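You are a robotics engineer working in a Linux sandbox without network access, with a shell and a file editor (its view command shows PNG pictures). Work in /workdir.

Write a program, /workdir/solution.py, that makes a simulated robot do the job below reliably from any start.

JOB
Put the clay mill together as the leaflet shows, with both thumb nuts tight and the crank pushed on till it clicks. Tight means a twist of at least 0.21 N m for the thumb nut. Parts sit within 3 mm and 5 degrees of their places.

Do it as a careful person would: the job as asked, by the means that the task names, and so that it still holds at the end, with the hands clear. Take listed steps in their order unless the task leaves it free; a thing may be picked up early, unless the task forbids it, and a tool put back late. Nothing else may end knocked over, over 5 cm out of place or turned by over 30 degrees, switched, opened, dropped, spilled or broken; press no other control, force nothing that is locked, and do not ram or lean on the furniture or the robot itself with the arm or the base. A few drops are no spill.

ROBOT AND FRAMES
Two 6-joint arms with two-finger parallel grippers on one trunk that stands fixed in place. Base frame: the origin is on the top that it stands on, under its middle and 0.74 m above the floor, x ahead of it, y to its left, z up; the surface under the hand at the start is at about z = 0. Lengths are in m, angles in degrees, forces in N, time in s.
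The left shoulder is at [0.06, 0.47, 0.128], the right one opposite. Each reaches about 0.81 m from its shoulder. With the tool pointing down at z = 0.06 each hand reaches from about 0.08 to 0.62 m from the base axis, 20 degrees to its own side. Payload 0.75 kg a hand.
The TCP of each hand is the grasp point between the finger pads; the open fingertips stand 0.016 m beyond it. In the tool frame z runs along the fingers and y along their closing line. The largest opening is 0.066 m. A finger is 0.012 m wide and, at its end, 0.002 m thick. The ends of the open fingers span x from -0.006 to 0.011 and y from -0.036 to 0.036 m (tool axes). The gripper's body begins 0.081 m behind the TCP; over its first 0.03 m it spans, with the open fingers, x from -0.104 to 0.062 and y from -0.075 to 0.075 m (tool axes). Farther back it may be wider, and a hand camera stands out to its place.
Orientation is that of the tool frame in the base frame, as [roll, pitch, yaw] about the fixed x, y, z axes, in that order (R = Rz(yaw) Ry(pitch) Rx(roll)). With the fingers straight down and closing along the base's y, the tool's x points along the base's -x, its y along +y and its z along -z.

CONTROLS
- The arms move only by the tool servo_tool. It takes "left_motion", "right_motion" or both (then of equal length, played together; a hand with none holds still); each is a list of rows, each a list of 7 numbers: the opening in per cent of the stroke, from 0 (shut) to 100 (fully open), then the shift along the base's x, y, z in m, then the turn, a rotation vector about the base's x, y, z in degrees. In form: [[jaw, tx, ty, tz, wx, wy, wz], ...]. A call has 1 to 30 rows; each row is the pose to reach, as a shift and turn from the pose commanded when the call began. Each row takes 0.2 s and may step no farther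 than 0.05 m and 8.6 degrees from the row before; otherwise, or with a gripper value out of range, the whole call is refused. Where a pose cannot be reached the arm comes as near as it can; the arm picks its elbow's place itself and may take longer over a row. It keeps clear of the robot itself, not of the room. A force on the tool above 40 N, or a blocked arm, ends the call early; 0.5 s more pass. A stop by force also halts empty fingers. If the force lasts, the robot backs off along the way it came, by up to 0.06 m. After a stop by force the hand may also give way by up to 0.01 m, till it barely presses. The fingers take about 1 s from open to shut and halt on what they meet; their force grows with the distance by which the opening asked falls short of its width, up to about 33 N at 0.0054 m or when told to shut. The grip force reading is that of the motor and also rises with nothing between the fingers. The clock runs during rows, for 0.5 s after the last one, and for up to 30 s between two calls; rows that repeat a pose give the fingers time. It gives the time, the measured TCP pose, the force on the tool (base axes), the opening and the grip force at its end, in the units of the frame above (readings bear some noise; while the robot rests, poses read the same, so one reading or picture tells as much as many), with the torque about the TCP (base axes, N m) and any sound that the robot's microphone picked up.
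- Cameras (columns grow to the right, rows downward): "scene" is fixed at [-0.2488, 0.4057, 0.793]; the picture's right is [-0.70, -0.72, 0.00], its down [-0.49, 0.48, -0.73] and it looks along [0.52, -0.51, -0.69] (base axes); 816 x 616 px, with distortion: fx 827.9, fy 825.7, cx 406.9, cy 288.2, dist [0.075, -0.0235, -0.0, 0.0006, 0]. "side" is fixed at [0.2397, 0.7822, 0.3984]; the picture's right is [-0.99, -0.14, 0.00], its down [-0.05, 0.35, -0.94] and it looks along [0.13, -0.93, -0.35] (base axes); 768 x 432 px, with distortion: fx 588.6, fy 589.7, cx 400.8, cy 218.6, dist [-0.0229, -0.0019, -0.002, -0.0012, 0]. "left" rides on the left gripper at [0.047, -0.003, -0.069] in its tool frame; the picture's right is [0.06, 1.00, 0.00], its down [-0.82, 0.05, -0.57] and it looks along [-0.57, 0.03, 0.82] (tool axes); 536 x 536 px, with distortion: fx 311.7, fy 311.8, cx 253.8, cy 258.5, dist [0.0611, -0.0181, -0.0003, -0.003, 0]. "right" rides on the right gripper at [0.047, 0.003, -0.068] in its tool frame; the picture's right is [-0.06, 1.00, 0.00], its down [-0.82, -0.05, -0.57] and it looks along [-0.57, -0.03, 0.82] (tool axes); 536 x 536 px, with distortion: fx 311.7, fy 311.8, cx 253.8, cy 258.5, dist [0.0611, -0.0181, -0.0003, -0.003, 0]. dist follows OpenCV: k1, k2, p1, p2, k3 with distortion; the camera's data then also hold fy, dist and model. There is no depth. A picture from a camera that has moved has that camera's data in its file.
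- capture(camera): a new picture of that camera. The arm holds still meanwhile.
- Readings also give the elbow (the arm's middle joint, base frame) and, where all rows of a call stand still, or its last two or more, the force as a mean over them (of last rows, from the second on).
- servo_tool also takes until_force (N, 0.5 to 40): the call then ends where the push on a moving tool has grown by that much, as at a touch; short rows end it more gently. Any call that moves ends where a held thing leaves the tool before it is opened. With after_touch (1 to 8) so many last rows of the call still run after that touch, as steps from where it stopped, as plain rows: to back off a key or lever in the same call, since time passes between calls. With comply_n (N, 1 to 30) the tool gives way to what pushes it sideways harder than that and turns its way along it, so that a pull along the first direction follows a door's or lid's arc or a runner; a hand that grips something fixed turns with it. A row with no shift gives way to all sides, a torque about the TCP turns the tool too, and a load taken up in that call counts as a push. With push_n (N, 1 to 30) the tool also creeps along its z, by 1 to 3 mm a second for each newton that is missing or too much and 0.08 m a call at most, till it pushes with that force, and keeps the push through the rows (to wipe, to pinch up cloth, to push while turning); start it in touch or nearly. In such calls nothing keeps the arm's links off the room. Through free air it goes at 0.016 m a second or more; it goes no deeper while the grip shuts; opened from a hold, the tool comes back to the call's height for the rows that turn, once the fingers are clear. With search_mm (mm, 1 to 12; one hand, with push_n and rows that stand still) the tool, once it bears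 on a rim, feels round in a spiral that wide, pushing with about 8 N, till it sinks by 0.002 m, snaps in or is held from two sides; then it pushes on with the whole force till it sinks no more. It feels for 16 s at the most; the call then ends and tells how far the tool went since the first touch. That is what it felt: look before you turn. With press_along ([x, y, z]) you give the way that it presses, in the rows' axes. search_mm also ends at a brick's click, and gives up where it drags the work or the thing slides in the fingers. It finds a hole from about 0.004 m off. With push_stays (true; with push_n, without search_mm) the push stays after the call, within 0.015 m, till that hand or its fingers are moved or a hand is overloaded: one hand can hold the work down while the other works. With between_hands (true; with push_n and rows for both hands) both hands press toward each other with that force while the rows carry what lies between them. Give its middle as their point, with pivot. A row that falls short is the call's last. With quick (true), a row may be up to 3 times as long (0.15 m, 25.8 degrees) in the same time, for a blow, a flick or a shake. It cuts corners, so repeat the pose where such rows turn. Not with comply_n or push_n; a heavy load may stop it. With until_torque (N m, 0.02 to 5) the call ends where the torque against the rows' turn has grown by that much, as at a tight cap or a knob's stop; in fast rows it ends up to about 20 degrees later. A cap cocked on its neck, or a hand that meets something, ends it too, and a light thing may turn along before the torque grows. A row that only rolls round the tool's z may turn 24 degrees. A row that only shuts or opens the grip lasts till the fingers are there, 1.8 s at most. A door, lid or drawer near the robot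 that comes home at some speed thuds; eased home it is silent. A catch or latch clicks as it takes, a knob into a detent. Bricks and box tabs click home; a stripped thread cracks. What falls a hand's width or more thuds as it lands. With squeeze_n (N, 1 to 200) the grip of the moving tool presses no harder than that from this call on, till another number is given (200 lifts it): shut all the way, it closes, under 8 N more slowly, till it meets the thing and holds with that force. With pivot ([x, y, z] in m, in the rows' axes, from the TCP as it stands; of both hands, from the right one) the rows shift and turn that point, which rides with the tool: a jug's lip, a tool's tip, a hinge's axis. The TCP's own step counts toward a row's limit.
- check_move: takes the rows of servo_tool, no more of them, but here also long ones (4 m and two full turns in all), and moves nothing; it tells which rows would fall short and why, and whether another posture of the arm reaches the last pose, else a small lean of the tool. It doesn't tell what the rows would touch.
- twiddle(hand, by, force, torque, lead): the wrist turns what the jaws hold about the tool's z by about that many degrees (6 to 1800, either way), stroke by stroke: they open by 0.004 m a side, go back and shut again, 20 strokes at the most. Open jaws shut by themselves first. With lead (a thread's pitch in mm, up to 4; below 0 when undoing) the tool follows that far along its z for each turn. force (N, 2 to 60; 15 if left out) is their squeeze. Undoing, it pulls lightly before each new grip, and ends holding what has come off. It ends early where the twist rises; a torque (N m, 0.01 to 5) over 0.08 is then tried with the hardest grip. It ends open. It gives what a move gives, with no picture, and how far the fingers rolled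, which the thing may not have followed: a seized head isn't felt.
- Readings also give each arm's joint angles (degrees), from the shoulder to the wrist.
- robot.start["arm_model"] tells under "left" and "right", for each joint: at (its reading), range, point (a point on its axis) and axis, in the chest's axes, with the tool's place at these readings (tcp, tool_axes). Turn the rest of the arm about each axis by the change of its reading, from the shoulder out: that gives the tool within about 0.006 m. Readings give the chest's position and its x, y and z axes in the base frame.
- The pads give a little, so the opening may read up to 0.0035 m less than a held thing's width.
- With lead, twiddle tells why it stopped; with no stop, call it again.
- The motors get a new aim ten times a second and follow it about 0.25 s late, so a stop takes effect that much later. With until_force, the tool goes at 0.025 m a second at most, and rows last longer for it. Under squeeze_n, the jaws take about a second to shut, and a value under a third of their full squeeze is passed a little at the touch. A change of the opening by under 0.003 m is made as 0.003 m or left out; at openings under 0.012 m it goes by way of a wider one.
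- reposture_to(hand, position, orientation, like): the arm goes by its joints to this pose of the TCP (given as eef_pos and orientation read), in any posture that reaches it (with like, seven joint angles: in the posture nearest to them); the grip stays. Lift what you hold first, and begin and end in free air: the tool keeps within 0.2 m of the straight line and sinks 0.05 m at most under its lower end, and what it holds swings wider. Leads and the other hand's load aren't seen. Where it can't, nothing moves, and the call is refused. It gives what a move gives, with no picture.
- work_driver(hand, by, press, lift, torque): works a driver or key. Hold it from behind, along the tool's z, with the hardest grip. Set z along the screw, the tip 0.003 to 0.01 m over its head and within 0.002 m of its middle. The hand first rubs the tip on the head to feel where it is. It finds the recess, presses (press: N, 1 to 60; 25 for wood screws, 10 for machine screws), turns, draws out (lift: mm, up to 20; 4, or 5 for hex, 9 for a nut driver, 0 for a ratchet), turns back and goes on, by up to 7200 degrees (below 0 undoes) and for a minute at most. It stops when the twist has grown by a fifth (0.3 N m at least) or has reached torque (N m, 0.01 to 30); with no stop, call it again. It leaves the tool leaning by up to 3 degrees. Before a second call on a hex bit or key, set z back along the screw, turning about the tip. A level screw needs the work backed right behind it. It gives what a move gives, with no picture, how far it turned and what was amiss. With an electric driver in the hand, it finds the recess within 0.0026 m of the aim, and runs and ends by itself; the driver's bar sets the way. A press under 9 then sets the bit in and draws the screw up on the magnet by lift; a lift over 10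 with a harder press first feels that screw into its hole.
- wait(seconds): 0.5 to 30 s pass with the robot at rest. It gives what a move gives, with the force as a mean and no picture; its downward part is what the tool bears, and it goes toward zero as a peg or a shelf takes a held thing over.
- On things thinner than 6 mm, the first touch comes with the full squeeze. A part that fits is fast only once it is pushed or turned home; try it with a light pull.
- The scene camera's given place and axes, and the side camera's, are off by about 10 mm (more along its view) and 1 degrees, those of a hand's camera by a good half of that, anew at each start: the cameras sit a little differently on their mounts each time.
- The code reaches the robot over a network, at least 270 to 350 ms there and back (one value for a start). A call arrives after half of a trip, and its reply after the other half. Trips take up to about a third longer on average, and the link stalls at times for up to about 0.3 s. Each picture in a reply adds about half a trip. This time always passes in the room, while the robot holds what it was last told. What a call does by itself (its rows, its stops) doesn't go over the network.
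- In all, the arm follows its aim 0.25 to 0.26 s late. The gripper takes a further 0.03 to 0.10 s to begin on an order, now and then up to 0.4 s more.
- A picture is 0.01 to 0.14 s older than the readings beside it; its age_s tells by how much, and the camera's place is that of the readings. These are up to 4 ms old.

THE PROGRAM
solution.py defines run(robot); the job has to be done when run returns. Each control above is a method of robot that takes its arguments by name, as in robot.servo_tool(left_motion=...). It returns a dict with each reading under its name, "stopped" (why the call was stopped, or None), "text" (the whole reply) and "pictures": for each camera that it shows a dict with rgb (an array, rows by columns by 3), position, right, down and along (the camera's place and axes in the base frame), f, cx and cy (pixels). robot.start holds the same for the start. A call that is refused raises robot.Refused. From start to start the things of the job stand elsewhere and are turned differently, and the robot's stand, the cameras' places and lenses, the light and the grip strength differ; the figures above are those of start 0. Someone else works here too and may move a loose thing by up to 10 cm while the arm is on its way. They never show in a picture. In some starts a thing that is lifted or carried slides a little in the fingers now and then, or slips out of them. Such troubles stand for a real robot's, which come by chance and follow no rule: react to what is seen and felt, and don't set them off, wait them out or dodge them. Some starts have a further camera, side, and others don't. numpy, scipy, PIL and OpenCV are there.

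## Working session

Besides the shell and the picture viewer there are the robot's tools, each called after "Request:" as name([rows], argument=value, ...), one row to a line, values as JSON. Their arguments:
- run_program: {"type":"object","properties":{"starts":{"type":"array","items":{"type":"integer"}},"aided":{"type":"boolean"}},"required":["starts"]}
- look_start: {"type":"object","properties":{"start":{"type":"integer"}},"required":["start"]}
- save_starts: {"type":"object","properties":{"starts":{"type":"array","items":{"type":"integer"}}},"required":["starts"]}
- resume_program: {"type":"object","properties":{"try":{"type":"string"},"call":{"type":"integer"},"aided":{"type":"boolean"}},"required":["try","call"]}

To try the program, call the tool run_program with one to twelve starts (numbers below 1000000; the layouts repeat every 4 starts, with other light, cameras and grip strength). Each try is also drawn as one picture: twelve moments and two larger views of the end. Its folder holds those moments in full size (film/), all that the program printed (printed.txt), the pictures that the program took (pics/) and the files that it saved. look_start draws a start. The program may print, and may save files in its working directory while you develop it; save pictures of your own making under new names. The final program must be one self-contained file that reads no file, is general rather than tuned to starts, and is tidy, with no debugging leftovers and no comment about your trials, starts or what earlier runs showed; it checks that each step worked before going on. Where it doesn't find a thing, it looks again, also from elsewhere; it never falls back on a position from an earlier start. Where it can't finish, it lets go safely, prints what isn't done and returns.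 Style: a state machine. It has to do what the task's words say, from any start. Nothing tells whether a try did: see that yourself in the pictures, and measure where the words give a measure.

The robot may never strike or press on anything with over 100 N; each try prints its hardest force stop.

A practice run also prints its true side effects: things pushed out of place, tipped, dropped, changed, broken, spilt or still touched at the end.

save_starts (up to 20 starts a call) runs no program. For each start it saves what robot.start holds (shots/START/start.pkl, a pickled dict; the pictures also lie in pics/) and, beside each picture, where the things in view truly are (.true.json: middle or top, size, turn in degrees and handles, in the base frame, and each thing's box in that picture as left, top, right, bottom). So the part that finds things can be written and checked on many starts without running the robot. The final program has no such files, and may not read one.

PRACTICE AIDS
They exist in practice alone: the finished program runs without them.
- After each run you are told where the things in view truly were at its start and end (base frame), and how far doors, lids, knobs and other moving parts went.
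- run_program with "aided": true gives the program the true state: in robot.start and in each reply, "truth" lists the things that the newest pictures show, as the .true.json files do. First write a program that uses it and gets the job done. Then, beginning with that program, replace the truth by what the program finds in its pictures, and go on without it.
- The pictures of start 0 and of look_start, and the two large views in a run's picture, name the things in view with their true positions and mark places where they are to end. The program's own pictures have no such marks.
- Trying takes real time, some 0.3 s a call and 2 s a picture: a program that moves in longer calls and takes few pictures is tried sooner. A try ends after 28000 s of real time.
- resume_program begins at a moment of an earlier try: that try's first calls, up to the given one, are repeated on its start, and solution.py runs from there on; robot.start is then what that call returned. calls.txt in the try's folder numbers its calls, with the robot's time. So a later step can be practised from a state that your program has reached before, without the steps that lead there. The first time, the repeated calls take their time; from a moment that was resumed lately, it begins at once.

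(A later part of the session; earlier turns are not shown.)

Request:
run_program(starts=[200,201,202,203,204,205,206,207,208,209,210,211], aided=false)

```text
start 200: the program ran to its end; ended at 3352 s after 1324 calls; force stops 0; side effects: none; picture: runs/026_start200/film.png
truly, at the start (base frame, m): brass bearing middle [0.176, 0.042, 0.011], turned -87.0 degrees; middle bearing middle [0.275, 0.046, 0.019], turned -86.0 degrees; top bearing middle [0.222, 0.229, 0.016], turned -65.0 degrees; bridge bar middle [0.407, -0.039, 0.006], turned -61.0 degrees; brass bearing middle [0.252, 0.093, 0.011], turned -103.0 degrees; middle bearing middle [0.202, 0.146, 0.019], turned -111.0 degrees; top bearing middle [0.36, 0.093, 0.016], turned -87.0 degrees; bridge bar middle [0.446, 0.063, 0.006], turned -116.0 degrees; drive roller middle [0.224, -0.4, 0.026], turned 33.0 degrees; top roller middle [0.286, -0.347, 0.026], turned -147.0 degrees; feed guide middle [0.405, -0.466, 0.009], turned -87.0 degrees; thumb nut middle [0.362, 0.146, 0.007], turned -82.0 degrees; thumb nut middle [0.507, 0.219, 0.007], turned -103.0 degrees; crank middle [0.435, -0.275, 0.01], turned 6.0 degrees; roller rest middle [0.252, -0.369, 0.014], turned -57.0 degrees; leaflet middle [0.679, -0.054, 0.133], turned -93.0 degrees
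truly, at the end (base frame, m): brass bearing middle [0.28, -0.192, 0.061], turned -90.0 degrees; middle bearing middle [0.28, -0.028, 0.091], turned -90.0 degrees; top bearing middle [0.28, -0.028, 0.126], turned -90.0 degrees; bridge bar middle [0.279, -0.193, 0.149], turned -90.0 degrees; brass bearing middle [0.28, -0.028, 0.061], turned -90.0 degrees; middle bearing middle [0.28, -0.192, 0.091], turned 90.0 degrees; top bearing middle [0.28, -0.192, 0.126], turned 90.0 degrees; bridge bar middle [0.279, -0.028, 0.149], turned 89.0 degrees; drive roller middle [0.28, -0.12, 0.072], turned 0.0 degrees; top roller middle [0.28, -0.11, 0.11], turned 0.0 degrees; feed guide middle [0.233, -0.111, 0.094], turned -90.0 degrees; thumb nut middle [0.258, -0.192, 0.162], turned 15.0 degrees; thumb nut middle [0.258, -0.028, 0.162], turned 122.0 degrees; crank middle [0.28, -0.244, 0.049], turned 177.0 degrees; pegged heart middle [0.284, 0.401, 0.016], turned -92.0 degrees; pegged bear middle [0.23, 0.401, 0.016], turned -84.0 degrees
Setback at middle bearing (left), in APPROACH: it doesn't lie where it was seen
Setback at top bearing (right), in SET_DOWN: the left arm stopped on its way: stopped in row 3 (left hand): the force on the tool changed by as much as was asked; the commanded pose now lies on the row's line, as far along as the tool got
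The clay mill is put together.
calls 1324 time 3352.0 cpu 184

start 201: the program ran to its end; ended at 3125 s after 1237 calls; force stops 0; side effects: none; picture: runs/026_start201/film.png
truly, at the start (base frame, m): brass bearing middle [0.15, 0.116, 0.011], turned -64.0 degrees; middle bearing middle [0.221, 0.222, 0.019], turned -113.0 degrees; top bearing middle [0.286, 0.373, 0.016], turned -80.0 degrees; bridge bar middle [0.412, 0.182, 0.006], turned -65.0 degrees; brass bearing middle [0.279, 0.148, 0.011], turned -116.0 degrees; middle bearing middle [0.296, 0.226, 0.019], turned -101.0 degrees; top bearing middle [0.226, 0.311, 0.016], turned -86.0 degrees; bridge bar middle [0.379, 0.242, 0.006], turned -78.0 degrees; drive roller middle [0.199, -0.317, 0.026], turned -14.0 degrees; top roller middle [0.281, -0.327, 0.026], turned 166.0 degrees; feed guide middle [0.447, -0.34, 0.009], turned -85.0 degrees; thumb nut middle [0.345, 0.298, 0.007], turned -67.0 degrees; thumb nut middle [0.432, 0.317, 0.007], turned -96.0 degrees; crank middle [0.436, -0.129, 0.01], turned -12.0 degrees; roller rest middle [0.241, -0.317, 0.014], turned -104.0 degrees; header sign middle [0.225, -0.695, 0.044], turned 0.0 degrees
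truly, at the end (base frame, m): brass bearing middle [0.28, 0.072, 0.061], turned -90.0 degrees; middle bearing middle [0.28, -0.092, 0.091], turned 90.0 degrees; top bearing middle [0.28, -0.092, 0.126], turned 90.0 degrees; bridge bar middle [0.279, 0.072, 0.149], turned -89.0 degrees; brass bearing middle [0.28, -0.092, 0.061], turned 90.0 degrees; middle bearing middle [0.28, 0.072, 0.091], turned -90.0 degrees; top bearing middle [0.28, 0.072, 0.126], turned -90.0 degrees; bridge bar middle [0.28, -0.092, 0.149], turned 90.0 degrees; drive roller middle [0.28, -0.02, 0.072], turned 0.0 degrees; top roller middle [0.28, -0.01, 0.11], turned 0.0 degrees; feed guide middle [0.233, -0.01, 0.094], turned -90.0 degrees; thumb nut middle [0.258, -0.092, 0.162], turned -1.0 degrees; thumb nut middle [0.258, 0.072, 0.162], turned 17.0 degrees; crank middle [0.28, -0.144, 0.049], turned 12.0 degrees; pegged heart middle [0.284, 0.501, 0.016], turned -92.0 degrees; pegged bear middle [0.23, 0.501, 0.016], turned -84.0 degrees
Setback at brass bearing (right), in APPROACH: it doesn't lie where it was seen
The clay mill is put together.
calls 1237 time 3124.6 cpu 159

start 202: the program ran to its end; ended at 3161 s after 1269 calls; force stops 0; side effects: none; picture: runs/026_start202/film.png
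truly, at the start (base frame, m): brass bearing middle [0.114, 0.137, 0.011], turned -129.0 degrees; middle bearing middle [0.307, 0.167, 0.019], turned -103.0 degrees; top bearing middle [0.165, 0.321, 0.016], turned -93.0 degrees; bridge bar middle [0.419, 0.072, 0.006], turned -55.0 degrees; brass bearing middle [0.192, 0.131, 0.011], turned -111.0 degrees; middle bearing middle [0.211, 0.235, 0.019], turned -104.0 degrees; top bearing middle [0.296, 0.31, 0.016], turned -94.0 degrees; bridge bar middle [0.382, 0.236, 0.006], turned -61.0 degrees; drive roller middle [0.119, -0.24, 0.026], turned 5.0 degrees; top roller middle [0.199, -0.222, 0.026], turned -175.0 degrees; feed guide middle [0.44, -0.34, 0.009], turned -60.0 degrees; thumb nut middle [0.46, 0.203, 0.007], turned -88.0 degrees; thumb nut middle [0.362, 0.369, 0.007], turned -123.0 degrees; crank middle [0.501, -0.158, 0.01], turned 1.0 degrees; pegged heart middle [0.284, 0.501, 0.016], turned -92.0 degrees; pegged star middle [0.343, 0.501, 0.016], turned -97.0 degrees
truly, at the end (base frame, m): brass bearing middle [0.28, -0.092, 0.061], turned 90.0 degrees; middle bearing middle [0.28, 0.072, 0.091], turned -90.0 degrees; top bearing middle [0.28, 0.072, 0.126], turned -90.0 degrees; bridge bar middle [0.28, 0.072, 0.149], turned -90.0 degrees; brass bearing middle [0.28, 0.072, 0.061], turned -90.0 degrees; middle bearing middle [0.28, -0.092, 0.091], turned 90.0 degrees; top bearing middle [0.28, -0.092, 0.126], turned 90.0 degrees; bridge bar middle [0.279, -0.093, 0.149], turned 90.0 degrees; drive roller middle [0.28, -0.02, 0.072], turned 0.0 degrees; top roller middle [0.28, -0.01, 0.11], turned 180.0 degrees; feed guide middle [0.233, -0.01, 0.094], turned -90.0 degrees; thumb nut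 middle [0.258, 0.072, 0.162], turned 83.0 degrees; thumb nut middle [0.258, -0.092, 0.162], turned -28.0 degrees; crank middle [0.28, -0.144, 0.049], turned 7.0 degrees; pegged heart middle [0.284, 0.501, 0.016], turned -92.0 degrees; pegged bear middle [0.23, 0.501, 0.016], turned -84.0 degrees
Setback at bridge bar (right), in GRASP: the left arm stopped on its way: stopped in row 11 (left hand): the held thing left the tool; the commanded pose is now the measured one
Setback at bridge bar (right), in GRASP: the fingers don't get down beside it
Setback at thumb nut (right), in SET_DOWN: the left arm stopped on its way: stopped in row 10 (left hand): the held thing left the tool; the commanded pose is now the measured one
The clay mill is put together.
calls 1269 time 3161.2 cpu 173

start 203: the program ran to its end; ended at 3163 s after 1242 calls; force stops 0; side effects: none; picture: runs/026_start203/film.png
truly, at the start (base frame, m): brass bearing middle [0.123, 0.081, 0.011], turned -116.0 degrees; middle bearing middle [0.22, 0.206, 0.019], turned -116.0 degrees; top bearing middle [0.154, 0.226, 0.016], turned -86.0 degrees; bridge bar middle [0.364, 0.189, 0.006], turned -66.0 degrees; brass bearing middle [0.288, 0.176, 0.011], turned -85.0 degrees; middle bearing middle [0.304, 0.248, 0.019], turned -115.0 degrees; top bearing middle [0.243, 0.344, 0.016], turned -102.0 degrees; bridge bar middle [0.404, 0.267, 0.006], turned -99.0 degrees; drive roller middle [0.246, -0.313, 0.026], turned 1.0 degrees; top roller middle [0.327, -0.302, 0.026], turned -179.0 degrees; feed guide middle [0.401, -0.322, 0.009], turned -89.0 degrees; thumb nut middle [0.458, 0.193, 0.007], turned -81.0 degrees; thumb nut middle [0.474, 0.25, 0.007], turned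 -59.0 degrees; crank middle [0.454, -0.153, 0.01], turned 20.0 degrees; pegged heart middle [0.284, 0.501, 0.016], turned -92.0 degrees; pegged star middle [0.343, 0.501, 0.016], turned -97.0 degrees
truly, at the end (base frame, m): brass bearing middle [0.28, -0.092, 0.061], turned -90.0 degrees; middle bearing middle [0.28, 0.072, 0.091], turned -90.0 degrees; top bearing middle [0.28, 0.072, 0.126], turned -90.0 degrees; bridge bar middle [0.279, 0.072, 0.149], turned 90.0 degrees; brass bearing middle [0.28, 0.072, 0.061], turned -90.0 degrees; middle bearing middle [0.28, -0.092, 0.091], turned 90.0 degrees; top bearing middle [0.28, -0.092, 0.126], turned 90.0 degrees; bridge bar middle [0.279, -0.093, 0.149], turned 90.0 degrees; drive roller middle [0.28, -0.02, 0.072], turned 0.0 degrees; top roller middle [0.28, -0.011, 0.11], turned 0.0 degrees; feed guide middle [0.233, -0.01, 0.094], turned -90.0 degrees; thumb nut middle [0.258, -0.092, 0.162], turned 77.0 degrees; thumb nut middle [0.258, 0.072, 0.162], turned -169.0 degrees; crank middle [0.28, -0.144, 0.049], turned 4.0 degrees; pegged heart middle [0.284, 0.501, 0.016], turned -92.0 degrees; pegged bear middle [0.23, 0.501, 0.016], turned -84.0 degrees
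Setback at brass bearing (right), in GRASP: the fingers don't get down beside it
Setback at bridge bar (left), in GRASP: the fingers don't get down beside it
The clay mill is put together.
calls 1242 time 3162.7 cpu 153

start 204: the program ran to its end; ended at 3212 s after 1256 calls; force stops 0; side effects: none; picture: runs/026_start204/film.png
truly, at the start (base frame, m): brass bearing middle [0.176, 0.042, 0.011], turned -87.0 degrees; middle bearing middle [0.275, 0.046, 0.019], turned -86.0 degrees; top bearing middle [0.222, 0.229, 0.016], turned -65.0 degrees; bridge bar middle [0.407, -0.039, 0.006], turned -61.0 degrees; brass bearing middle [0.252, 0.093, 0.011], turned -103.0 degrees; middle bearing middle [0.202, 0.146, 0.019], turned -111.0 degrees; top bearing middle [0.36, 0.093, 0.016], turned -87.0 degrees; bridge bar middle [0.446, 0.063, 0.006], turned -116.0 degrees; drive roller middle [0.224, -0.4, 0.026], turned 33.0 degrees; top roller middle [0.286, -0.347, 0.026], turned -147.0 degrees; feed guide middle [0.405, -0.466, 0.009], turned -87.0 degrees; thumb nut middle [0.362, 0.146, 0.007], turned -82.0 degrees; thumb nut middle [0.507, 0.219, 0.007], turned -103.0 degrees; crank middle [0.435, -0.275, 0.01], turned 6.0 degrees; roller rest middle [0.252, -0.369, 0.014], turned -57.0 degrees; pegged heart middle [0.284, 0.401, 0.016], turned -92.0 degrees
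truly, at the end (base frame, m): brass bearing middle [0.28, -0.192, 0.061], turned -90.0 degrees; middle bearing middle [0.28, -0.028, 0.091], turned 90.0 degrees; top bearing middle [0.28, -0.028, 0.126], turned 89.0 degrees; bridge bar middle [0.279, -0.193, 0.149], turned -90.0 degrees; brass bearing middle [0.28, -0.028, 0.061], turned -90.0 degrees; middle bearing middle [0.28, -0.192, 0.091], turned 90.0 degrees; top bearing middle [0.28, -0.192, 0.126], turned 90.0 degrees; bridge bar middle [0.279, -0.029, 0.149], turned 90.0 degrees; drive roller middle [0.28, -0.12, 0.072], turned 0.0 degrees; top roller middle [0.28, -0.111, 0.11], turned 180.0 degrees; feed guide middle [0.233, -0.11, 0.094], turned -90.0 degrees; thumb nut middle [0.258, -0.192, 0.162], turned 14.0 degrees; thumb nut middle [0.258, -0.028, 0.162], turned 88.0 degrees; crank middle [0.28, -0.244, 0.049], turned 177.0 degrees; roller rest middle [0.247, -0.372, 0.014], turned -57.0 degrees; drying board middle [0.285, 0.485, 0.007], turned -90.0 degrees
The clay mill is put together.
calls 1256 time 3211.7 cpu 148

start 205: the program ran to its end; ended at 3102 s after 1227 calls; force stops 0; side effects: none; picture: runs/026_start205/film.png
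truly, at the start (base frame, m): brass bearing middle [0.15, 0.116, 0.011], turned -64.0 degrees; middle bearing middle [0.221, 0.222, 0.019], turned -113.0 degrees; top bearing middle [0.286, 0.373, 0.016], turned -80.0 degrees; bridge bar middle [0.412, 0.182, 0.006], turned -65.0 degrees; brass bearing middle [0.279, 0.148, 0.011], turned -116.0 degrees; middle bearing middle [0.296, 0.226, 0.019], turned -101.0 degrees; top bearing middle [0.226, 0.311, 0.016], turned -86.0 degrees; bridge bar middle [0.379, 0.242, 0.006], turned -78.0 degrees; drive roller middle [0.199, -0.317, 0.026], turned -14.0 degrees; top roller middle [0.281, -0.327, 0.026], turned 166.0 degrees; feed guide middle [0.447, -0.34, 0.009], turned -85.0 degrees; thumb nut middle [0.345, 0.298, 0.007], turned -67.0 degrees; thumb nut middle [0.432, 0.317, 0.007], turned -96.0 degrees; crank middle [0.436, -0.129, 0.01], turned -12.0 degrees; pegged star middle [0.343, 0.501, 0.016], turned -97.0 degrees; pegged heart middle [0.284, 0.501, 0.016], turned -92.0 degrees
truly, at the end (base frame, m): brass bearing middle [0.28, -0.092, 0.061], turned -90.0 degrees; middle bearing middle [0.28, -0.092, 0.091], turned 90.0 degrees; top bearing middle [0.28, -0.092, 0.126], turned 90.0 degrees; bridge bar middle [0.28, -0.092, 0.149], turned 90.0 degrees; brass bearing middle [0.28, 0.072, 0.061], turned -90.0 degrees; middle bearing middle [0.28, 0.072, 0.091], turned -90.0 degrees; top bearing middle [0.28, 0.072, 0.126], turned -90.0 degrees; bridge bar middle [0.28, 0.072, 0.149], turned 90.0 degrees; drive roller middle [0.28, -0.02, 0.072], turned -180.0 degrees; top roller middle [0.28, -0.01, 0.11], turned -180.0 degrees; feed guide middle [0.233, -0.01, 0.094], turned -90.0 degrees; thumb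 nut middle [0.258, -0.092, 0.162], turned 5.0 degrees; thumb nut middle [0.258, 0.072, 0.162], turned 30.0 degrees; crank middle [0.28, -0.144, 0.049], turned 1.0 degrees; pegged heart middle [0.284, 0.501, 0.016], turned -92.0 degrees; pegged bear middle [0.23, 0.501, 0.016], turned -84.0 degrees
Setback at bridge bar (right), in GRASP: the fingers shut to 0.0 mm
The clay mill is put together.
calls 1227 time 3101.5 cpu 155

start 206: the program ran to its end; ended at 3251 s after 1295 calls; force stops 0; side effects: none; picture: runs/026_start206/film.png
truly, at the start (base frame, m): brass bearing middle [0.114, 0.137, 0.011], turned -129.0 degrees; middle bearing middle [0.307, 0.167, 0.019], turned -103.0 degrees; top bearing middle [0.165, 0.321, 0.016], turned -93.0 degrees; bridge bar middle [0.419, 0.072, 0.006], turned -55.0 degrees; brass bearing middle [0.192, 0.131, 0.011], turned -111.0 degrees; middle bearing middle [0.211, 0.235, 0.019], turned -104.0 degrees; top bearing middle [0.296, 0.31, 0.016], turned -94.0 degrees; bridge bar middle [0.382, 0.236, 0.006], turned -61.0 degrees; drive roller middle [0.119, -0.24, 0.026], turned 5.0 degrees; top roller middle [0.199, -0.222, 0.026], turned -175.0 degrees; feed guide middle [0.44, -0.34, 0.009], turned -60.0 degrees; thumb nut middle [0.46, 0.203, 0.007], turned -88.0 degrees; thumb nut middle [0.362, 0.369, 0.007], turned -123.0 degrees; crank middle [0.501, -0.158, 0.01], turned 1.0 degrees; pegged heart middle [0.284, 0.501, 0.016], turned -92.0 degrees; pegged star middle [0.343, 0.501, 0.016], turned -97.0 degrees
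truly, at the end (base frame, m): brass bearing middle [0.28, -0.092, 0.061], turned 90.0 degrees; middle bearing middle [0.28, 0.072, 0.091], turned -90.0 degrees; top bearing middle [0.28, 0.072, 0.126], turned -90.0 degrees; bridge bar middle [0.279, 0.072, 0.149], turned -90.0 degrees; brass bearing middle [0.28, 0.072, 0.061], turned -90.0 degrees; middle bearing middle [0.28, -0.092, 0.091], turned 90.0 degrees; top bearing middle [0.28, -0.092, 0.126], turned 90.0 degrees; bridge bar middle [0.279, -0.093, 0.149], turned 90.0 degrees; drive roller middle [0.28, -0.02, 0.072], turned 0.0 degrees; top roller middle [0.28, -0.011, 0.11], turned 180.0 degrees; feed guide middle [0.233, -0.01, 0.094], turned -90.0 degrees; thumb nut middle [0.258, 0.072, 0.162], turned 69.0 degrees; thumb nut middle [0.258, -0.092, 0.162], turned -128.0 degrees; crank middle [0.28, -0.144, 0.049], turned 179.0 degrees; pegged heart middle [0.284, 0.501, 0.016], turned -92.0 degrees; pegged bear middle [0.23, 0.501, 0.016], turned -84.0 degrees
Setback at brass bearing (left), in APPROACH: it doesn't lie where it was seen
The clay mill is put together.
calls 1295 time 3250.9 cpu 165

start 207: the program ran to its end; ended at 2871 s after 1129 calls; force stops 0; side effects: none; picture: runs/026_start207/film.png
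truly, at the start (base frame, m): brass bearing middle [0.123, 0.081, 0.011], turned -116.0 degrees; middle bearing middle [0.22, 0.206, 0.019], turned -116.0 degrees; top bearing middle [0.154, 0.226, 0.016], turned -86.0 degrees; bridge bar middle [0.364, 0.188, 0.006], turned -66.0 degrees; brass bearing middle [0.288, 0.176, 0.011], turned -85.0 degrees; middle bearing middle [0.304, 0.248, 0.019], turned -115.0 degrees; top bearing middle [0.243, 0.343, 0.016], turned -102.0 degrees; bridge bar middle [0.404, 0.266, 0.006], turned -99.0 degrees; drive roller middle [0.246, -0.313, 0.026], turned 1.0 degrees; top roller middle [0.327, -0.302, 0.026], turned -179.0 degrees; feed guide middle [0.401, -0.322, 0.009], turned -89.0 degrees; thumb nut middle [0.459, 0.193, 0.007], turned -81.0 degrees; thumb nut middle [0.474, 0.25, 0.007], turned -59.0 degrees; crank middle [0.454, -0.153, 0.01], turned 20.0 degrees; pegged heart middle [0.284, 0.501, 0.016], turned -92.0 degrees; pegged star middle [0.343, 0.501, 0.016], turned -97.0 degrees
truly, at the end (base frame, m): brass bearing middle [0.28, -0.092, 0.061], turned 90.0 degrees; middle bearing middle [0.28, 0.072, 0.091], turned -90.0 degrees; top bearing middle [0.28, 0.072, 0.126], turned -90.0 degrees; bridge bar middle [0.279, 0.072, 0.149], turned -90.0 degrees; brass bearing middle [0.28, 0.072, 0.061], turned -90.0 degrees; middle bearing middle [0.28, -0.092, 0.091], turned 90.0 degrees; top bearing middle [0.28, -0.092, 0.126], turned 90.0 degrees; bridge bar middle [0.279, -0.093, 0.149], turned 90.0 degrees; drive roller middle [0.28, -0.02, 0.072], turned 0.0 degrees; top roller middle [0.28, -0.011, 0.11], turned 0.0 degrees; feed guide middle [0.233, -0.01, 0.094], turned -90.0 degrees; thumb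 nut middle [0.258, -0.092, 0.162], turned 67.0 degrees; thumb nut middle [0.258, 0.072, 0.162], turned -178.0 degrees; crank middle [0.28, -0.144, 0.049], turned 178.0 degrees; pegged heart middle [0.284, 0.501, 0.016], turned -92.0 degrees; pegged bear middle [0.23, 0.501, 0.016], turned -84.0 degrees
The clay mill is put together.
calls 1129 time 2871.2 cpu 135

start 208: the program ran to its end; ended at 3417 s after 1357 calls; force stops 0; side effects: none; picture: runs/026_start208/film.png
truly, at the start (base frame, m): brass bearing middle [0.176, 0.042, 0.011], turned -87.0 degrees; middle bearing middle [0.275, 0.046, 0.019], turned -86.0 degrees; top bearing middle [0.222, 0.229, 0.016], turned -65.0 degrees; bridge bar middle [0.407, -0.039, 0.006], turned -61.0 degrees; brass bearing middle [0.252, 0.093, 0.011], turned -103.0 degrees; middle bearing middle [0.202, 0.146, 0.019], turned -111.0 degrees; top bearing middle [0.36, 0.093, 0.016], turned -87.0 degrees; bridge bar middle [0.446, 0.063, 0.006], turned -116.0 degrees; drive roller middle [0.224, -0.4, 0.026], turned 33.0 degrees; top roller middle [0.286, -0.347, 0.026], turned -147.0 degrees; feed guide middle [0.405, -0.466, 0.009], turned -87.0 degrees; thumb nut middle [0.362, 0.146, 0.007], turned -82.0 degrees; thumb nut middle [0.507, 0.219, 0.007], turned -103.0 degrees; crank middle [0.435, -0.275, 0.01], turned 6.0 degrees; roller rest middle [0.252, -0.369, 0.014], turned -57.0 degrees; pegged heart middle [0.284, 0.401, 0.016], turned -92.0 degrees
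truly, at the end (base frame, m): brass bearing middle [0.28, -0.192, 0.061], turned 90.0 degrees; middle bearing middle [0.28, -0.028, 0.091], turned 90.0 degrees; top bearing middle [0.28, -0.028, 0.126], turned -90.0 degrees; bridge bar middle [0.279, -0.193, 0.149], turned -90.0 degrees; brass bearing middle [0.28, -0.028, 0.061], turned -90.0 degrees; middle bearing middle [0.28, -0.192, 0.091], turned 90.0 degrees; top bearing middle [0.28, -0.192, 0.126], turned 90.0 degrees; bridge bar middle [0.28, -0.028, 0.149], turned 90.0 degrees; drive roller middle [0.28, -0.12, 0.072], turned 0.0 degrees; top roller middle [0.28, -0.111, 0.11], turned 180.0 degrees; feed guide middle [0.233, -0.11, 0.094], turned -90.0 degrees; thumb nut middle [0.258, -0.192, 0.162], turned 23.0 degrees; thumb nut middle [0.258, -0.028, 0.162], turned 103.0 degrees; crank middle [0.28, -0.244, 0.049], turned 178.0 degrees; pegged heart middle [0.284, 0.401, 0.016], turned -92.0 degrees; pegged star middle [0.343, 0.401, 0.016], turned -97.0 degrees
Setback at brass bearing (right), in GRASP: the right arm stopped on its way: stopped in row 9 (right hand): the held thing left the tool; the commanded pose is now the measured one
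Setback at top bearing (right), in GRASP: the right arm stopped on its way: stopped in row 7 (right hand): the held thing left the tool; the commanded pose is now the measured one
The clay mill is put together.
calls 1357 time 3416.4 cpu 175

start 209: the program ran to its end; ended at 5472 s after 2347 calls; force stops 1, the hardest at 78 N; side effects: none; picture: runs/026_start209/film.png
truly, at the start (base frame, m): brass bearing middle [0.15, 0.116, 0.011], turned -64.0 degrees; middle bearing middle [0.221, 0.222, 0.019], turned -113.0 degrees; top bearing middle [0.286, 0.373, 0.016], turned -80.0 degrees; bridge bar middle [0.412, 0.181, 0.006], turned -65.0 degrees; brass bearing middle [0.279, 0.148, 0.011], turned -116.0 degrees; middle bearing middle [0.296, 0.226, 0.019], turned -101.0 degrees; top bearing middle [0.226, 0.311, 0.016], turned -86.0 degrees; bridge bar middle [0.379, 0.242, 0.006], turned -78.0 degrees; drive roller middle [0.199, -0.317, 0.026], turned -14.0 degrees; top roller middle [0.28, -0.327, 0.026], turned 166.0 degrees; feed guide middle [0.447, -0.34, 0.009], turned -85.0 degrees; thumb nut middle [0.345, 0.298, 0.007], turned -67.0 degrees; thumb nut middle [0.432, 0.317, 0.007], turned -96.0 degrees; crank middle [0.435, -0.129, 0.01], turned -12.0 degrees; pegged star middle [0.343, 0.501, 0.016], turned -97.0 degrees; pegged heart middle [0.284, 0.501, 0.016], turned -92.0 degrees
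truly, at the end (base frame, m): brass bearing middle [0.28, 0.072, 0.061], turned 90.0 degrees; middle bearing middle [0.28, -0.092, 0.091], turned 90.0 degrees; top bearing middle [0.28, -0.092, 0.126], turned 90.0 degrees; bridge bar middle [0.279, 0.072, 0.149], turned -90.0 degrees; middle bearing middle [0.28, 0.072, 0.091], turned -90.0 degrees; top bearing middle [0.28, 0.072, 0.126], turned -90.0 degrees; bridge bar middle [0.28, -0.092, 0.149], turned 89.0 degrees; drive roller middle [0.28, -0.02, 0.072], turned 0.0 degrees; top roller middle [0.28, -0.011, 0.11], turned 0.0 degrees; feed guide middle [0.233, -0.01, 0.094], turned -90.0 degrees; thumb nut middle [0.258, -0.092, 0.162], turned 21.0 degrees; thumb nut middle [0.258, 0.072, 0.162], turned 28.0 degrees; crank middle [0.281, -0.144, 0.049], turned 0.0 degrees; pegged heart middle [0.284, 0.501, 0.016], turned -92.0 degrees; pegged bear middle [0.23, 0.501, 0.016], turned -84.0 degrees; pegged star middle [0.343, 0.501, 0.016], turned -97.0 degrees
Setback at brass bearing (right), in GRASP: it doesn't lie where it was seen
The clay mill is put together.
calls 2347 time 5472.3 cpu 233

start 210: the program ran to its end; ended at 3218 s after 1251 calls; force stops 0; side effects: none; picture: runs/026_start210/film.png
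truly, at the start (base frame, m): brass bearing middle [0.114, 0.137, 0.011], turned -129.0 degrees; middle bearing middle [0.307, 0.167, 0.019], turned -103.0 degrees; top bearing middle [0.165, 0.321, 0.016], turned -93.0 degrees; bridge bar middle [0.419, 0.072, 0.006], turned -55.0 degrees; brass bearing middle [0.192, 0.131, 0.011], turned -111.0 degrees; middle bearing middle [0.211, 0.235, 0.019], turned -104.0 degrees; top bearing middle [0.296, 0.31, 0.016], turned -94.0 degrees; bridge bar middle [0.382, 0.236, 0.006], turned -61.0 degrees; drive roller middle [0.119, -0.24, 0.026], turned 5.0 degrees; top roller middle [0.199, -0.222, 0.026], turned -175.0 degrees; feed guide middle [0.44, -0.34, 0.009], turned -60.0 degrees; thumb nut middle [0.46, 0.203, 0.007], turned -88.0 degrees; thumb nut middle [0.362, 0.369, 0.007], turned -123.0 degrees; crank middle [0.501, -0.158, 0.01], turned 1.0 degrees; pegged star middle [0.343, 0.501, 0.016], turned -97.0 degrees; pegged heart middle [0.284, 0.501, 0.016], turned -92.0 degrees
truly, at the end (base frame, m): brass bearing middle [0.28, -0.092, 0.061], turned 90.0 degrees; middle bearing middle [0.28, 0.072, 0.091], turned -90.0 degrees; top bearing middle [0.28, 0.072, 0.126], turned -90.0 degrees; bridge bar middle [0.279, 0.073, 0.149], turned -90.0 degrees; brass bearing middle [0.28, 0.072, 0.061], turned -90.0 degrees; middle bearing middle [0.28, -0.092, 0.091], turned 90.0 degrees; top bearing middle [0.28, -0.092, 0.126], turned 90.0 degrees; bridge bar middle [0.279, -0.092, 0.149], turned 90.0 degrees; drive roller middle [0.28, -0.02, 0.072], turned 0.0 degrees; top roller middle [0.28, -0.011, 0.11], turned -180.0 degrees; feed guide middle [0.233, -0.01, 0.094], turned -90.0 degrees; thumb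 nut middle [0.258, 0.072, 0.162], turned 75.0 degrees; thumb nut middle [0.258, -0.092, 0.162], turned -39.0 degrees; crank middle [0.28, -0.144, 0.049], turned 178.0 degrees; pegged heart middle [0.284, 0.501, 0.016], turned -92.0 degrees; pegged bear middle [0.23, 0.501, 0.016], turned -84.0 degrees
Setback at brass bearing (right), in CARRY: the right arm stopped on its way: stopped in row 7 (right hand): the held thing left the tool; the commanded pose is now the measured one
The clay mill is put together.
calls 1251 time 3217.6 cpu 160

start 211: the program ran to its end; ended at 2803 s after 1077 calls; force stops 0; side effects: none; picture: runs/026_start211/film.png
truly, at the start (base frame, m): brass bearing middle [0.123, 0.081, 0.011], turned -116.0 degrees; middle bearing middle [0.22, 0.206, 0.019], turned -116.0 degrees; top bearing middle [0.154, 0.226, 0.016], turned -86.0 degrees; bridge bar middle [0.364, 0.189, 0.006], turned -66.0 degrees; brass bearing middle [0.288, 0.176, 0.011], turned -85.0 degrees; middle bearing middle [0.304, 0.248, 0.019], turned -115.0 degrees; top bearing middle [0.243, 0.344, 0.016], turned -102.0 degrees; bridge bar middle [0.404, 0.267, 0.006], turned -99.0 degrees; drive roller middle [0.246, -0.313, 0.026], turned 1.0 degrees; top roller middle [0.327, -0.302, 0.026], turned -179.0 degrees; feed guide middle [0.401, -0.322, 0.009], turned -89.0 degrees; thumb nut middle [0.458, 0.193, 0.007], turned -81.0 degrees; thumb nut middle [0.474, 0.25, 0.007], turned -59.0 degrees; crank middle [0.454, -0.153, 0.01], turned 20.0 degrees; roller rest middle [0.286, -0.302, 0.014], turned -89.0 degrees; header sign middle [0.225, -0.695, 0.044], turned 0.0 degrees
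truly, at the end (base frame, m): brass bearing middle [0.28, -0.092, 0.061], turned 90.0 degrees; middle bearing middle [0.28, 0.072, 0.091], turned -90.0 degrees; top bearing middle [0.28, 0.072, 0.126], turned -90.0 degrees; bridge bar middle [0.279, 0.072, 0.149], turned -90.0 degrees; brass bearing middle [0.28, 0.072, 0.061], turned -90.0 degrees; middle bearing middle [0.28, -0.092, 0.091], turned 90.0 degrees; top bearing middle [0.28, -0.092, 0.126], turned 90.0 degrees; bridge bar middle [0.279, -0.092, 0.149], turned 90.0 degrees; drive roller middle [0.28, -0.02, 0.072], turned 0.0 degrees; top roller middle [0.28, -0.01, 0.11], turned 180.0 degrees; feed guide middle [0.233, -0.01, 0.094], turned -90.0 degrees; thumb nut middle [0.258, -0.092, 0.162], turned 55.0 degrees; thumb nut middle [0.258, 0.072, 0.162], turned -166.0 degrees; crank middle [0.28, -0.144, 0.049], turned 178.0 degrees; pegged heart middle [0.284, 0.501, 0.016], turned -92.0 degrees; pegged bear middle [0.23, 0.501, 0.016], turned -84.0 degrees
The clay mill is put together.
calls 1077 time 2802.5 cpu 116
```

```bash
cd /workdir && grep -v '!!check' runs/026_start209/debug.txt | grep -n '^[A-Z]' | awk '{print $1,$2,$4,$5,$6}' | awk -F: '{k=$2; sub(/ n=[0-9]*/,"",k); if(k!=p) print; p=k}' | head -170 | cut -c1-60 | paste - - - | column -t -s$'\t' | cut -c1-200; grep -n '!!\[' runs/026_start209/debug.txt | cut -c1-250
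```

```text
174:   !![546 servo_tool] ["stopped in row 5 (right hand): the force on the tool changed by as much as was asked; the commanded pose now lies on the row's line, as far along as the tool got"]
181:   !![563 servo_tool] ["stopped in row 3 (right hand): the force on the tool changed by as much as was asked; the commanded pose now lies on the row's line, as far along as the tool got"]
342:   !![1007 servo_tool] ['stopped in row 17 (right hand): the torque grew by the amount asked; the commanded pose is now the measured one']
344:   !![1010 servo_tool] ['stopped in row 2 (right hand): the force on the tool passed its limit at 78 N (the readings are from after the stop); the commanded pose is now the measured one']
350:   !![1049 servo_tool] ['stopped in row 4 (right hand): the torque grew by the amount asked; the commanded pose is now the measured one']
402:   !![1215 servo_tool] ['stopped in row 17 (left hand): the torque grew by the amount asked; the commanded pose is now the measured one']
458:   !![1377 servo_tool] ['heard: snap']bash: column: command not found
```

View /workdir/runs/026_start209/film.png

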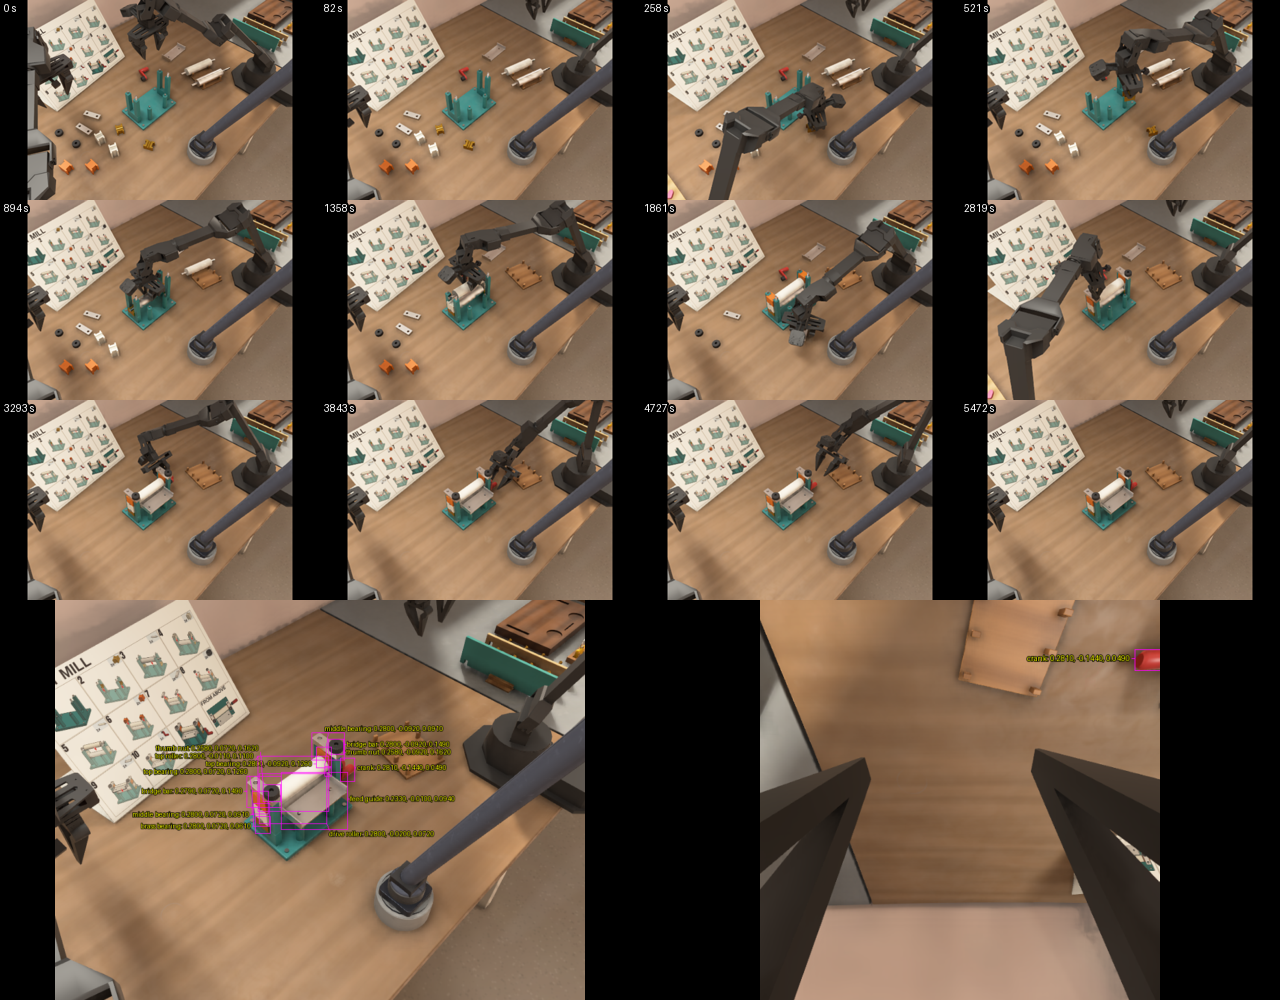

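```bash
cd /workdir && sed -n 336,358p runs/026_start209/debug.txt | cut -c1-230; echo ...; sed -n 455,500p runs/026_start209/debug.txt | cut -c1-200;  echo ...; tail -22 runs/026_start209/debug.txt | cut -c1-200; cat g5.py; python g5.py 026_start209 right 1003 1016
```

```text
  seat 1052_right [ 0.47 -0.17  1.67 -0.26  0.36 -0.04] 0.77 1.0
  roll 320 True j6 158.57 [-0.28 -0.5   1.53] [2.7 3.5 1.7] 0.05 26.8
TIGHTEN n=991 t=2477 thumb nut (right) right
  roll -320 True j6 -158.43 False [2.  4.1 0.4] 0.01 39.8
  sight 0.95 0.14 frame [-0.19 -0.05  0.67  0.26 -0.14  0.07]
  seat 1068_right [ 0.3  -0.21  0.45 -0.41  0.35  0.02] 0.83 1.0
   !![1007 servo_tool] ['stopped in row 17 (right hand): the torque grew by the amount asked; the commanded pose is now the measured one']
  roll 320 False j6 77.28 [ 0.57 -0.8   0.83] [-0.2  1.6  0.1] -0.12 26.3
   !![1010 servo_tool] ['stopped in row 2 (right hand): the force on the tool passed its limit at 78 N (the readings are from after the stop); the commanded pose is now the measured one']
  twist False [0.02, 0.04, 0.13, -0.01, 0.0, 0.02, 0.02, 0.02, 0.04, 0.08, 0.12, 0.09, 0.08, 0.09, 0.09, 0.08]
TIGHTEN n=1035 t=2562 thumb nut (right) right
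  roll -276 True j6 -158.17 False [3.5 6.8 1.9] 0.0 40.6
  sight 0.94 0.12 frame [ 0.12 -0.18  0.89  0.32 -0.12  0.08]
  seat 1112_right [ 0.27  0.02 -0.14 -0.09  0.32  0.01] 0.77 1.0
   !![1049 servo_tool] ['stopped in row 4 (right hand): the torque grew by the amount asked; the commanded pose is now the measured one']
  roll 320 False j6 -145.23 [0.07 0.03 0.98] [-0.6  1.7 -1. ] -0.21 26.8
  twist True [0.09, 0.08, 0.09, 0.09, 0.08, 0.22, 0.38, 0.35, 0.28, 0.24, 0.17, 0.17, 0.17, 0.29, 0.41, 0.51]
RELEASE n=1071 t=2628 thumb nut (right) right
VERIFY n=1074 t=2634 thumb nut (right) right
  sight 0.89 0.19 frame [-0.25  0.31  0.69  0.04 -0.2  -0.05]
  seat 1145_right [ 0.38 -0.51 -0.26 -0.08  0.66  0.07] 0.86 1.0
CHOOSE n=1075 t=2634 thumb nut (left) right
  chose 0.1s left [429. 314.   7.] ease 35.65 lean 0.0 yaw -30 w 28 spot []
...
  sight 0.92 0.21 frame [ 0.53 -0.35  0.04  0.11 -0.31 -0.14]
  seat 1432_right [ 0.29 -1.58  0.58  1.88 -3.67 -0.76] 0.88 1.0
CLICK n=1357 t=3345 crank right
   !![1377 servo_tool] ['heard: snap']
  clicked
VERIFY n=1382 t=3395 crank right
  sight 0.88 0.42 frame [ 0.19  0.83  0.68 -0.22 -0.15 -0.11]
  seat 1458_right [-0.09 -3.39  0.49 -0.97 -3.56 -0.26] 0.8 0.57
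  sight 0.95 0.34 frame [ 0.22 -0.53  0.45 -0.03  0.01 -0.24]
  seat 1462_right [-0.03  1.08  0.19 -0.4  -3.27  0.11] 0.89 1.0
  sight 0.93 0.21 frame [ 0.38 -0.52  0.1   0.15 -0.28 -0.11]
  seat 1465_right [ 0.09  1.1   0.59 -0.07 -3.5  -0.03] 0.85 1.0
STRAIGHTEN n=1390 t=3409 crank right
  sight 0.93 0.19 frame [ 0.55 -0.3   0.28 -0.02 -0.25 -0.16]
  seat 1467_right [-0.06  0.91  0.52  0.11 -3.67  0.14] 0.86 1.0
VERIFY n=1403 t=3439 crank right
  sight 0.92 0.4 frame [-0.21  0.35  0.6  -0.1  -0.03  0.03]
  seat 1479_right [-0.13  0.19 -0.76 -3.43 -3.67 -0.39] 0.8 1.0
  sight 0.94 0.35 frame [ 0.04 -0.61  0.72 -0.13  0.05 -0.22]
  seat 1483_right [ 0.    1.05  0.08 -0.2  -3.31  0.04] 0.87 1.0
  sight 0.94 0.21 frame [ 0.48 -0.37 -0.16  0.24 -0.31 -0.09]
  seat 1486_right [ 0.06  1.25  0.61 -0.22 -3.66 -0.11] 0.86 1.0
STRAIGHTEN n=1411 t=3452 crank right
  sight 0.91 0.21 frame [ 0.34 -0.36  0.16  0.03 -0.28 -0.12]
  seat 1488_right [ 0.02  0.93  0.55  0.   -3.58  0.11] 0.87 1.0
VERIFY n=1424 t=3483 crank right
  sight 0.9 0.4 frame [-0.33  0.73  0.16 -0.11 -0.08 -0.04]
  seat 1501_right [-0.12  0.03 -0.91 -4.   -3.84 -0.41] 0.75 1.0
  sight 0.93 0.33 frame [ 0.22 -0.61  0.26 -0.1  -0.01 -0.28]
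  seat 1505_right [-0.01  1.06  0.16 -0.31 -3.24  0.05] 0.88 1.0
  sight 0.93 0.21 frame [ 0.46 -0.57  0.17  0.13 -0.28 -0.13]
  seat 1508_right [-0.02  1.22  0.45  0.   -3.64  0.02] 0.84 1.0
STRAIGHTEN n=1432 t=3496 crank right
  sight 0.92 0.19 frame [ 0.63 -0.26  0.28 -0.03 -0.28 -0.16]
  seat 1510_right [-0.    0.92  0.48  0.18 -3.58  0.01] 0.86 1.0
VERIFY n=1445 t=3526 crank right
  sight 0.9 0.4 frame [ 0.01  0.48  0.42 -0.13 -0.02 -0.06]
  seat 1522_right [ 0.2   0.5  -0.75 -3.17 -3.29 -0.13] 0.74 1.0
  sight 0.93 0.34 frame [ 0.19 -0.57  0.51 -0.15  0.04 -0.21]
  seat 1526_right [ 0.05  0.96  0.11 -0.07 -3.47 -0.11] 0.89 1.0
  sight 0.93 0.21 frame [ 0.37 -0.57 -0.02  0.19 -0.3  -0.1 ]
  seat 1529_right [ 0.09  1.25  0.58  0.03 -3.67 -0.14] 0.87 1.0
STRAIGHTEN n=1453 t=3539 crank right
  sight 0.93 0.19 frame [ 0.47 -0.36  0.13 -0.03 -0.26 -0.16]
  seat 1531_right [ 0.09  0.94  0.51  0.16 -3.5   0.15] 0.84 1.0
VERIFY n=1467 t=3574 crank right
...
  seat 2385_right [-0.2   1.    0.57  0.12 -3.62 -0.23] 0.88 1.0
VERIFY n=2313 t=5397 crank right
  sight 0.91 0.39 frame [ 0.13  0.16  0.69 -0.09 -0.    0.09]
  seat 2398_right [-0.38  0.35 -0.95 -3.36 -3.65 -0.59] 0.77 1.0
  sight 0.93 0.35 frame [ 0.25 -0.59  0.72 -0.22  0.08 -0.25]
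  seat 2402_right [-0.32  0.91  0.12 -0.04 -3.47 -0.11] 0.88 1.0
  sight 0.93 0.21 frame [ 0.39 -0.42  0.22  0.2  -0.31 -0.1 ]
  seat 2405_right [-0.21  1.15  0.58 -0.05 -3.65 -0.2 ] 0.87 1.0
STRAIGHTEN n=2321 t=5410 crank right
  sight 0.93 0.21 frame [ 0.38 -0.12 -0.1  -0.03 -0.27 -0.16]
  seat 2407_right [-0.24  0.8   0.67  0.14 -3.52 -0.04] 0.89 1.0
VERIFY n=2336 t=5449 crank right
  sight 0.9 0.39 frame [-0.32  0.86  0.39 -0.12 -0.05 -0.07]
  seat 2421_right [-0.36 -0.19 -0.81 -3.82 -3.22 -0.52] 0.77 1.0
  sight 0.93 0.35 frame [ 0.46 -0.45  0.68 -0.18  0.02 -0.2 ]
  seat 2425_right [-0.41  0.96  0.05 -0.18 -2.97 -0.28] 0.88 1.0
  sight 0.93 0.21 frame [ 0.4  -0.39  0.06  0.22 -0.3  -0.1 ]
  seat 2428_right [-0.28  1.13  0.7  -0.09 -3.26 -0.44] 0.89 1.0
CHOOSE n=2344 t=5462  right
FINISH n=2344 t=5462  right
PRINT The clay mill is put together.
PRINT calls 2347 time 5472.3 cpu 233
from off import *
run=sys.argv[1];L=logs(run);side=sys.argv[2]
for i in range(int(sys.argv[3]),int(sys.argv[4])+1):
    n,kw,d,fn=L[i];m=kw.get(side+'_motion')
    print(i,n,fn or '',len(m) if m else '',np.round(np.array(m[-1])*[1,1e3,1e3,1e3,1,1,1],1) if m else '', np.array(d.get(side+'_eef_pos',[0]))*1000,d.get(side+'_orientation'),d.get(side+'_contact_force'),d.get(side+'_joint angles'),d.get(side+'_elbow'),(d.get('stopped') or '')[:60])
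1003 servo_tool  16 [60.7 -0.4 -0.7 -4.3 -0.6 -0.1  0.3] [248.9 -83.9 176.6] [-178.9, -3.7, 43.8] [0.1, 0.6, 0.3] [64.1, 11.6, 0.0, 84.9, -0.3, 79.7, -159.8] [0.112, -0.363, 0.4101] 
1004 servo_tool  16 [60.7  1.1  0.9  1.7 -0.1  0.  -0.1] [251.2 -82.2 179.4] [-178.9, -3.7, 43.4] [1.1, 0.2, -0.4] [63.9, 12.0, 0.0, 83.8, -0.3, 80.3, -159.6] [0.1132, -0.362, 0.409] 
1005 servo_tool  3 [ 0. -0.  0. -0.  0. -0.  0.] [251.3 -82.3 179.4] [-179.0, -3.7, 43.4] [-0.1, -1.3, 0.8] [63.9, 12.0, 0.0, 83.8, -0.4, 80.3, -159.5] [0.1132, -0.362, 0.409] 
1006 servo_tool  25 [   0.    -0.2    1.7   -0.7    4.5    7.6 -147.7] [251.9 -80.2 178.6] [-178.6, 1.4, -104.0] [1.6, -0.5, -0.5] [64.3, 13.9, 0.0, 81.2, -1.1, 83.3, -11.7] [0.116, -0.353, 0.4048] 
1007 servo_tool  25 [   0.     1.1   -1.4   -0.4    4.5    7.6 -147.7] [253.6 -81.5 178.2] [178.6, -0.6, 165.7] [-0.2, 1.6, 0.1] [63.1, 14.1, 0.0, 81.0, 1.0, 83.7, 77.3] [0.119, -0.3528, 0.405] stopped in row 17 (right hand): the torque grew by the amoun
1008 servo_tool  2 [ 0.   0.1 -0.1  0.   0.1  0.1 -3. ] [253.6 -81.5 178.2] [178.6, -0.6, 164.5] [-1.6, -5.3, -0.1] [63.1, 14.1, 0.0, 81.0, 1.0, 83.7, 78.4] [0.1191, -0.3529, 0.4041] 
1009 wait    [253.7 -81.5 178.2] [178.6, -0.7, 164.4] [-2.4, -5.0, 0.2] [63.1, 14.1, 0.0, 81.0, 1.0, 83.7, 78.5] [0.1191, -0.3529, 0.4041] 
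1010 servo_tool  2 [ 0.   0.1 -0.1  0.   0.1  0.1 -3. ] [241.7 -78.9 178.9] [179.2, -1.5, 164.7] [-6.0, -3.8, 1.6] [64.3, 14.0, 0.0, 81.0, 1.6, 84.5, 79.4] [0.117, -0.3518, 0.4049] stopped in row 2 (right hand): the force on the tool passed 
1011 wait    [241.7 -78.9 178.9] [179.2, -1.5, 164.7] [-6.3, -2.4, 1.2] [64.3, 14.0, 0.0, 81.0, 1.7, 84.5, 79.4] [0.117, -0.3518, 0.4049] 
1012 servo_tool  2 [ 0.   0.1 -0.1  0.   0.1  0.1 -3. ] [241.8 -78.4 179. ] [179.1, -1.5, 162.2] [-2.6, 1.0, 7.7] [64.3, 14.0, 0.0, 81.0, 1.6, 84.4, 81.9] [0.116, -0.3519, 0.4046] 
1013 wait    [241.8 -78.4 179. ] [179.1, -1.5, 162.2] [-3.3, 0.2, 6.4] [64.3, 14.0, 0.0, 81.0, 1.6, 84.3, 82.0] [0.116, -0.3531, 0.405] 
1014 servo_tool  2 [ 0.   0.1 -0.1  0.   0.1  0.1 -3. ] [242.  -78.1 178.8] [179.0, -1.5, 159.8] [-4.5, 0.4, 0.1] [64.3, 14.0, 0.0, 81.0, 1.7, 84.2, 84.3] [0.116, -0.3531, 0.405] 
1015 wait    [242.  -78.1 178.8] [179.0, -1.5, 159.6] [-5.1, -1.5, 1.3] [64.4, 14.0, 0.0, 81.0, 1.7, 84.2, 84.5] [0.116, -0.3531, 0.405] 
1016 servo_tool  2 [ 0.   0.1 -0.1  0.   0.1  0.1 -3. ] [242.1 -77.5 178.7] [178.9, -1.6, 156.7] [-3.3, 3.3, 3.3] [64.4, 14.0, 0.0, 81.0, 1.7, 84.0, 87.5] [0.116, -0.3531, 0.405] 
```

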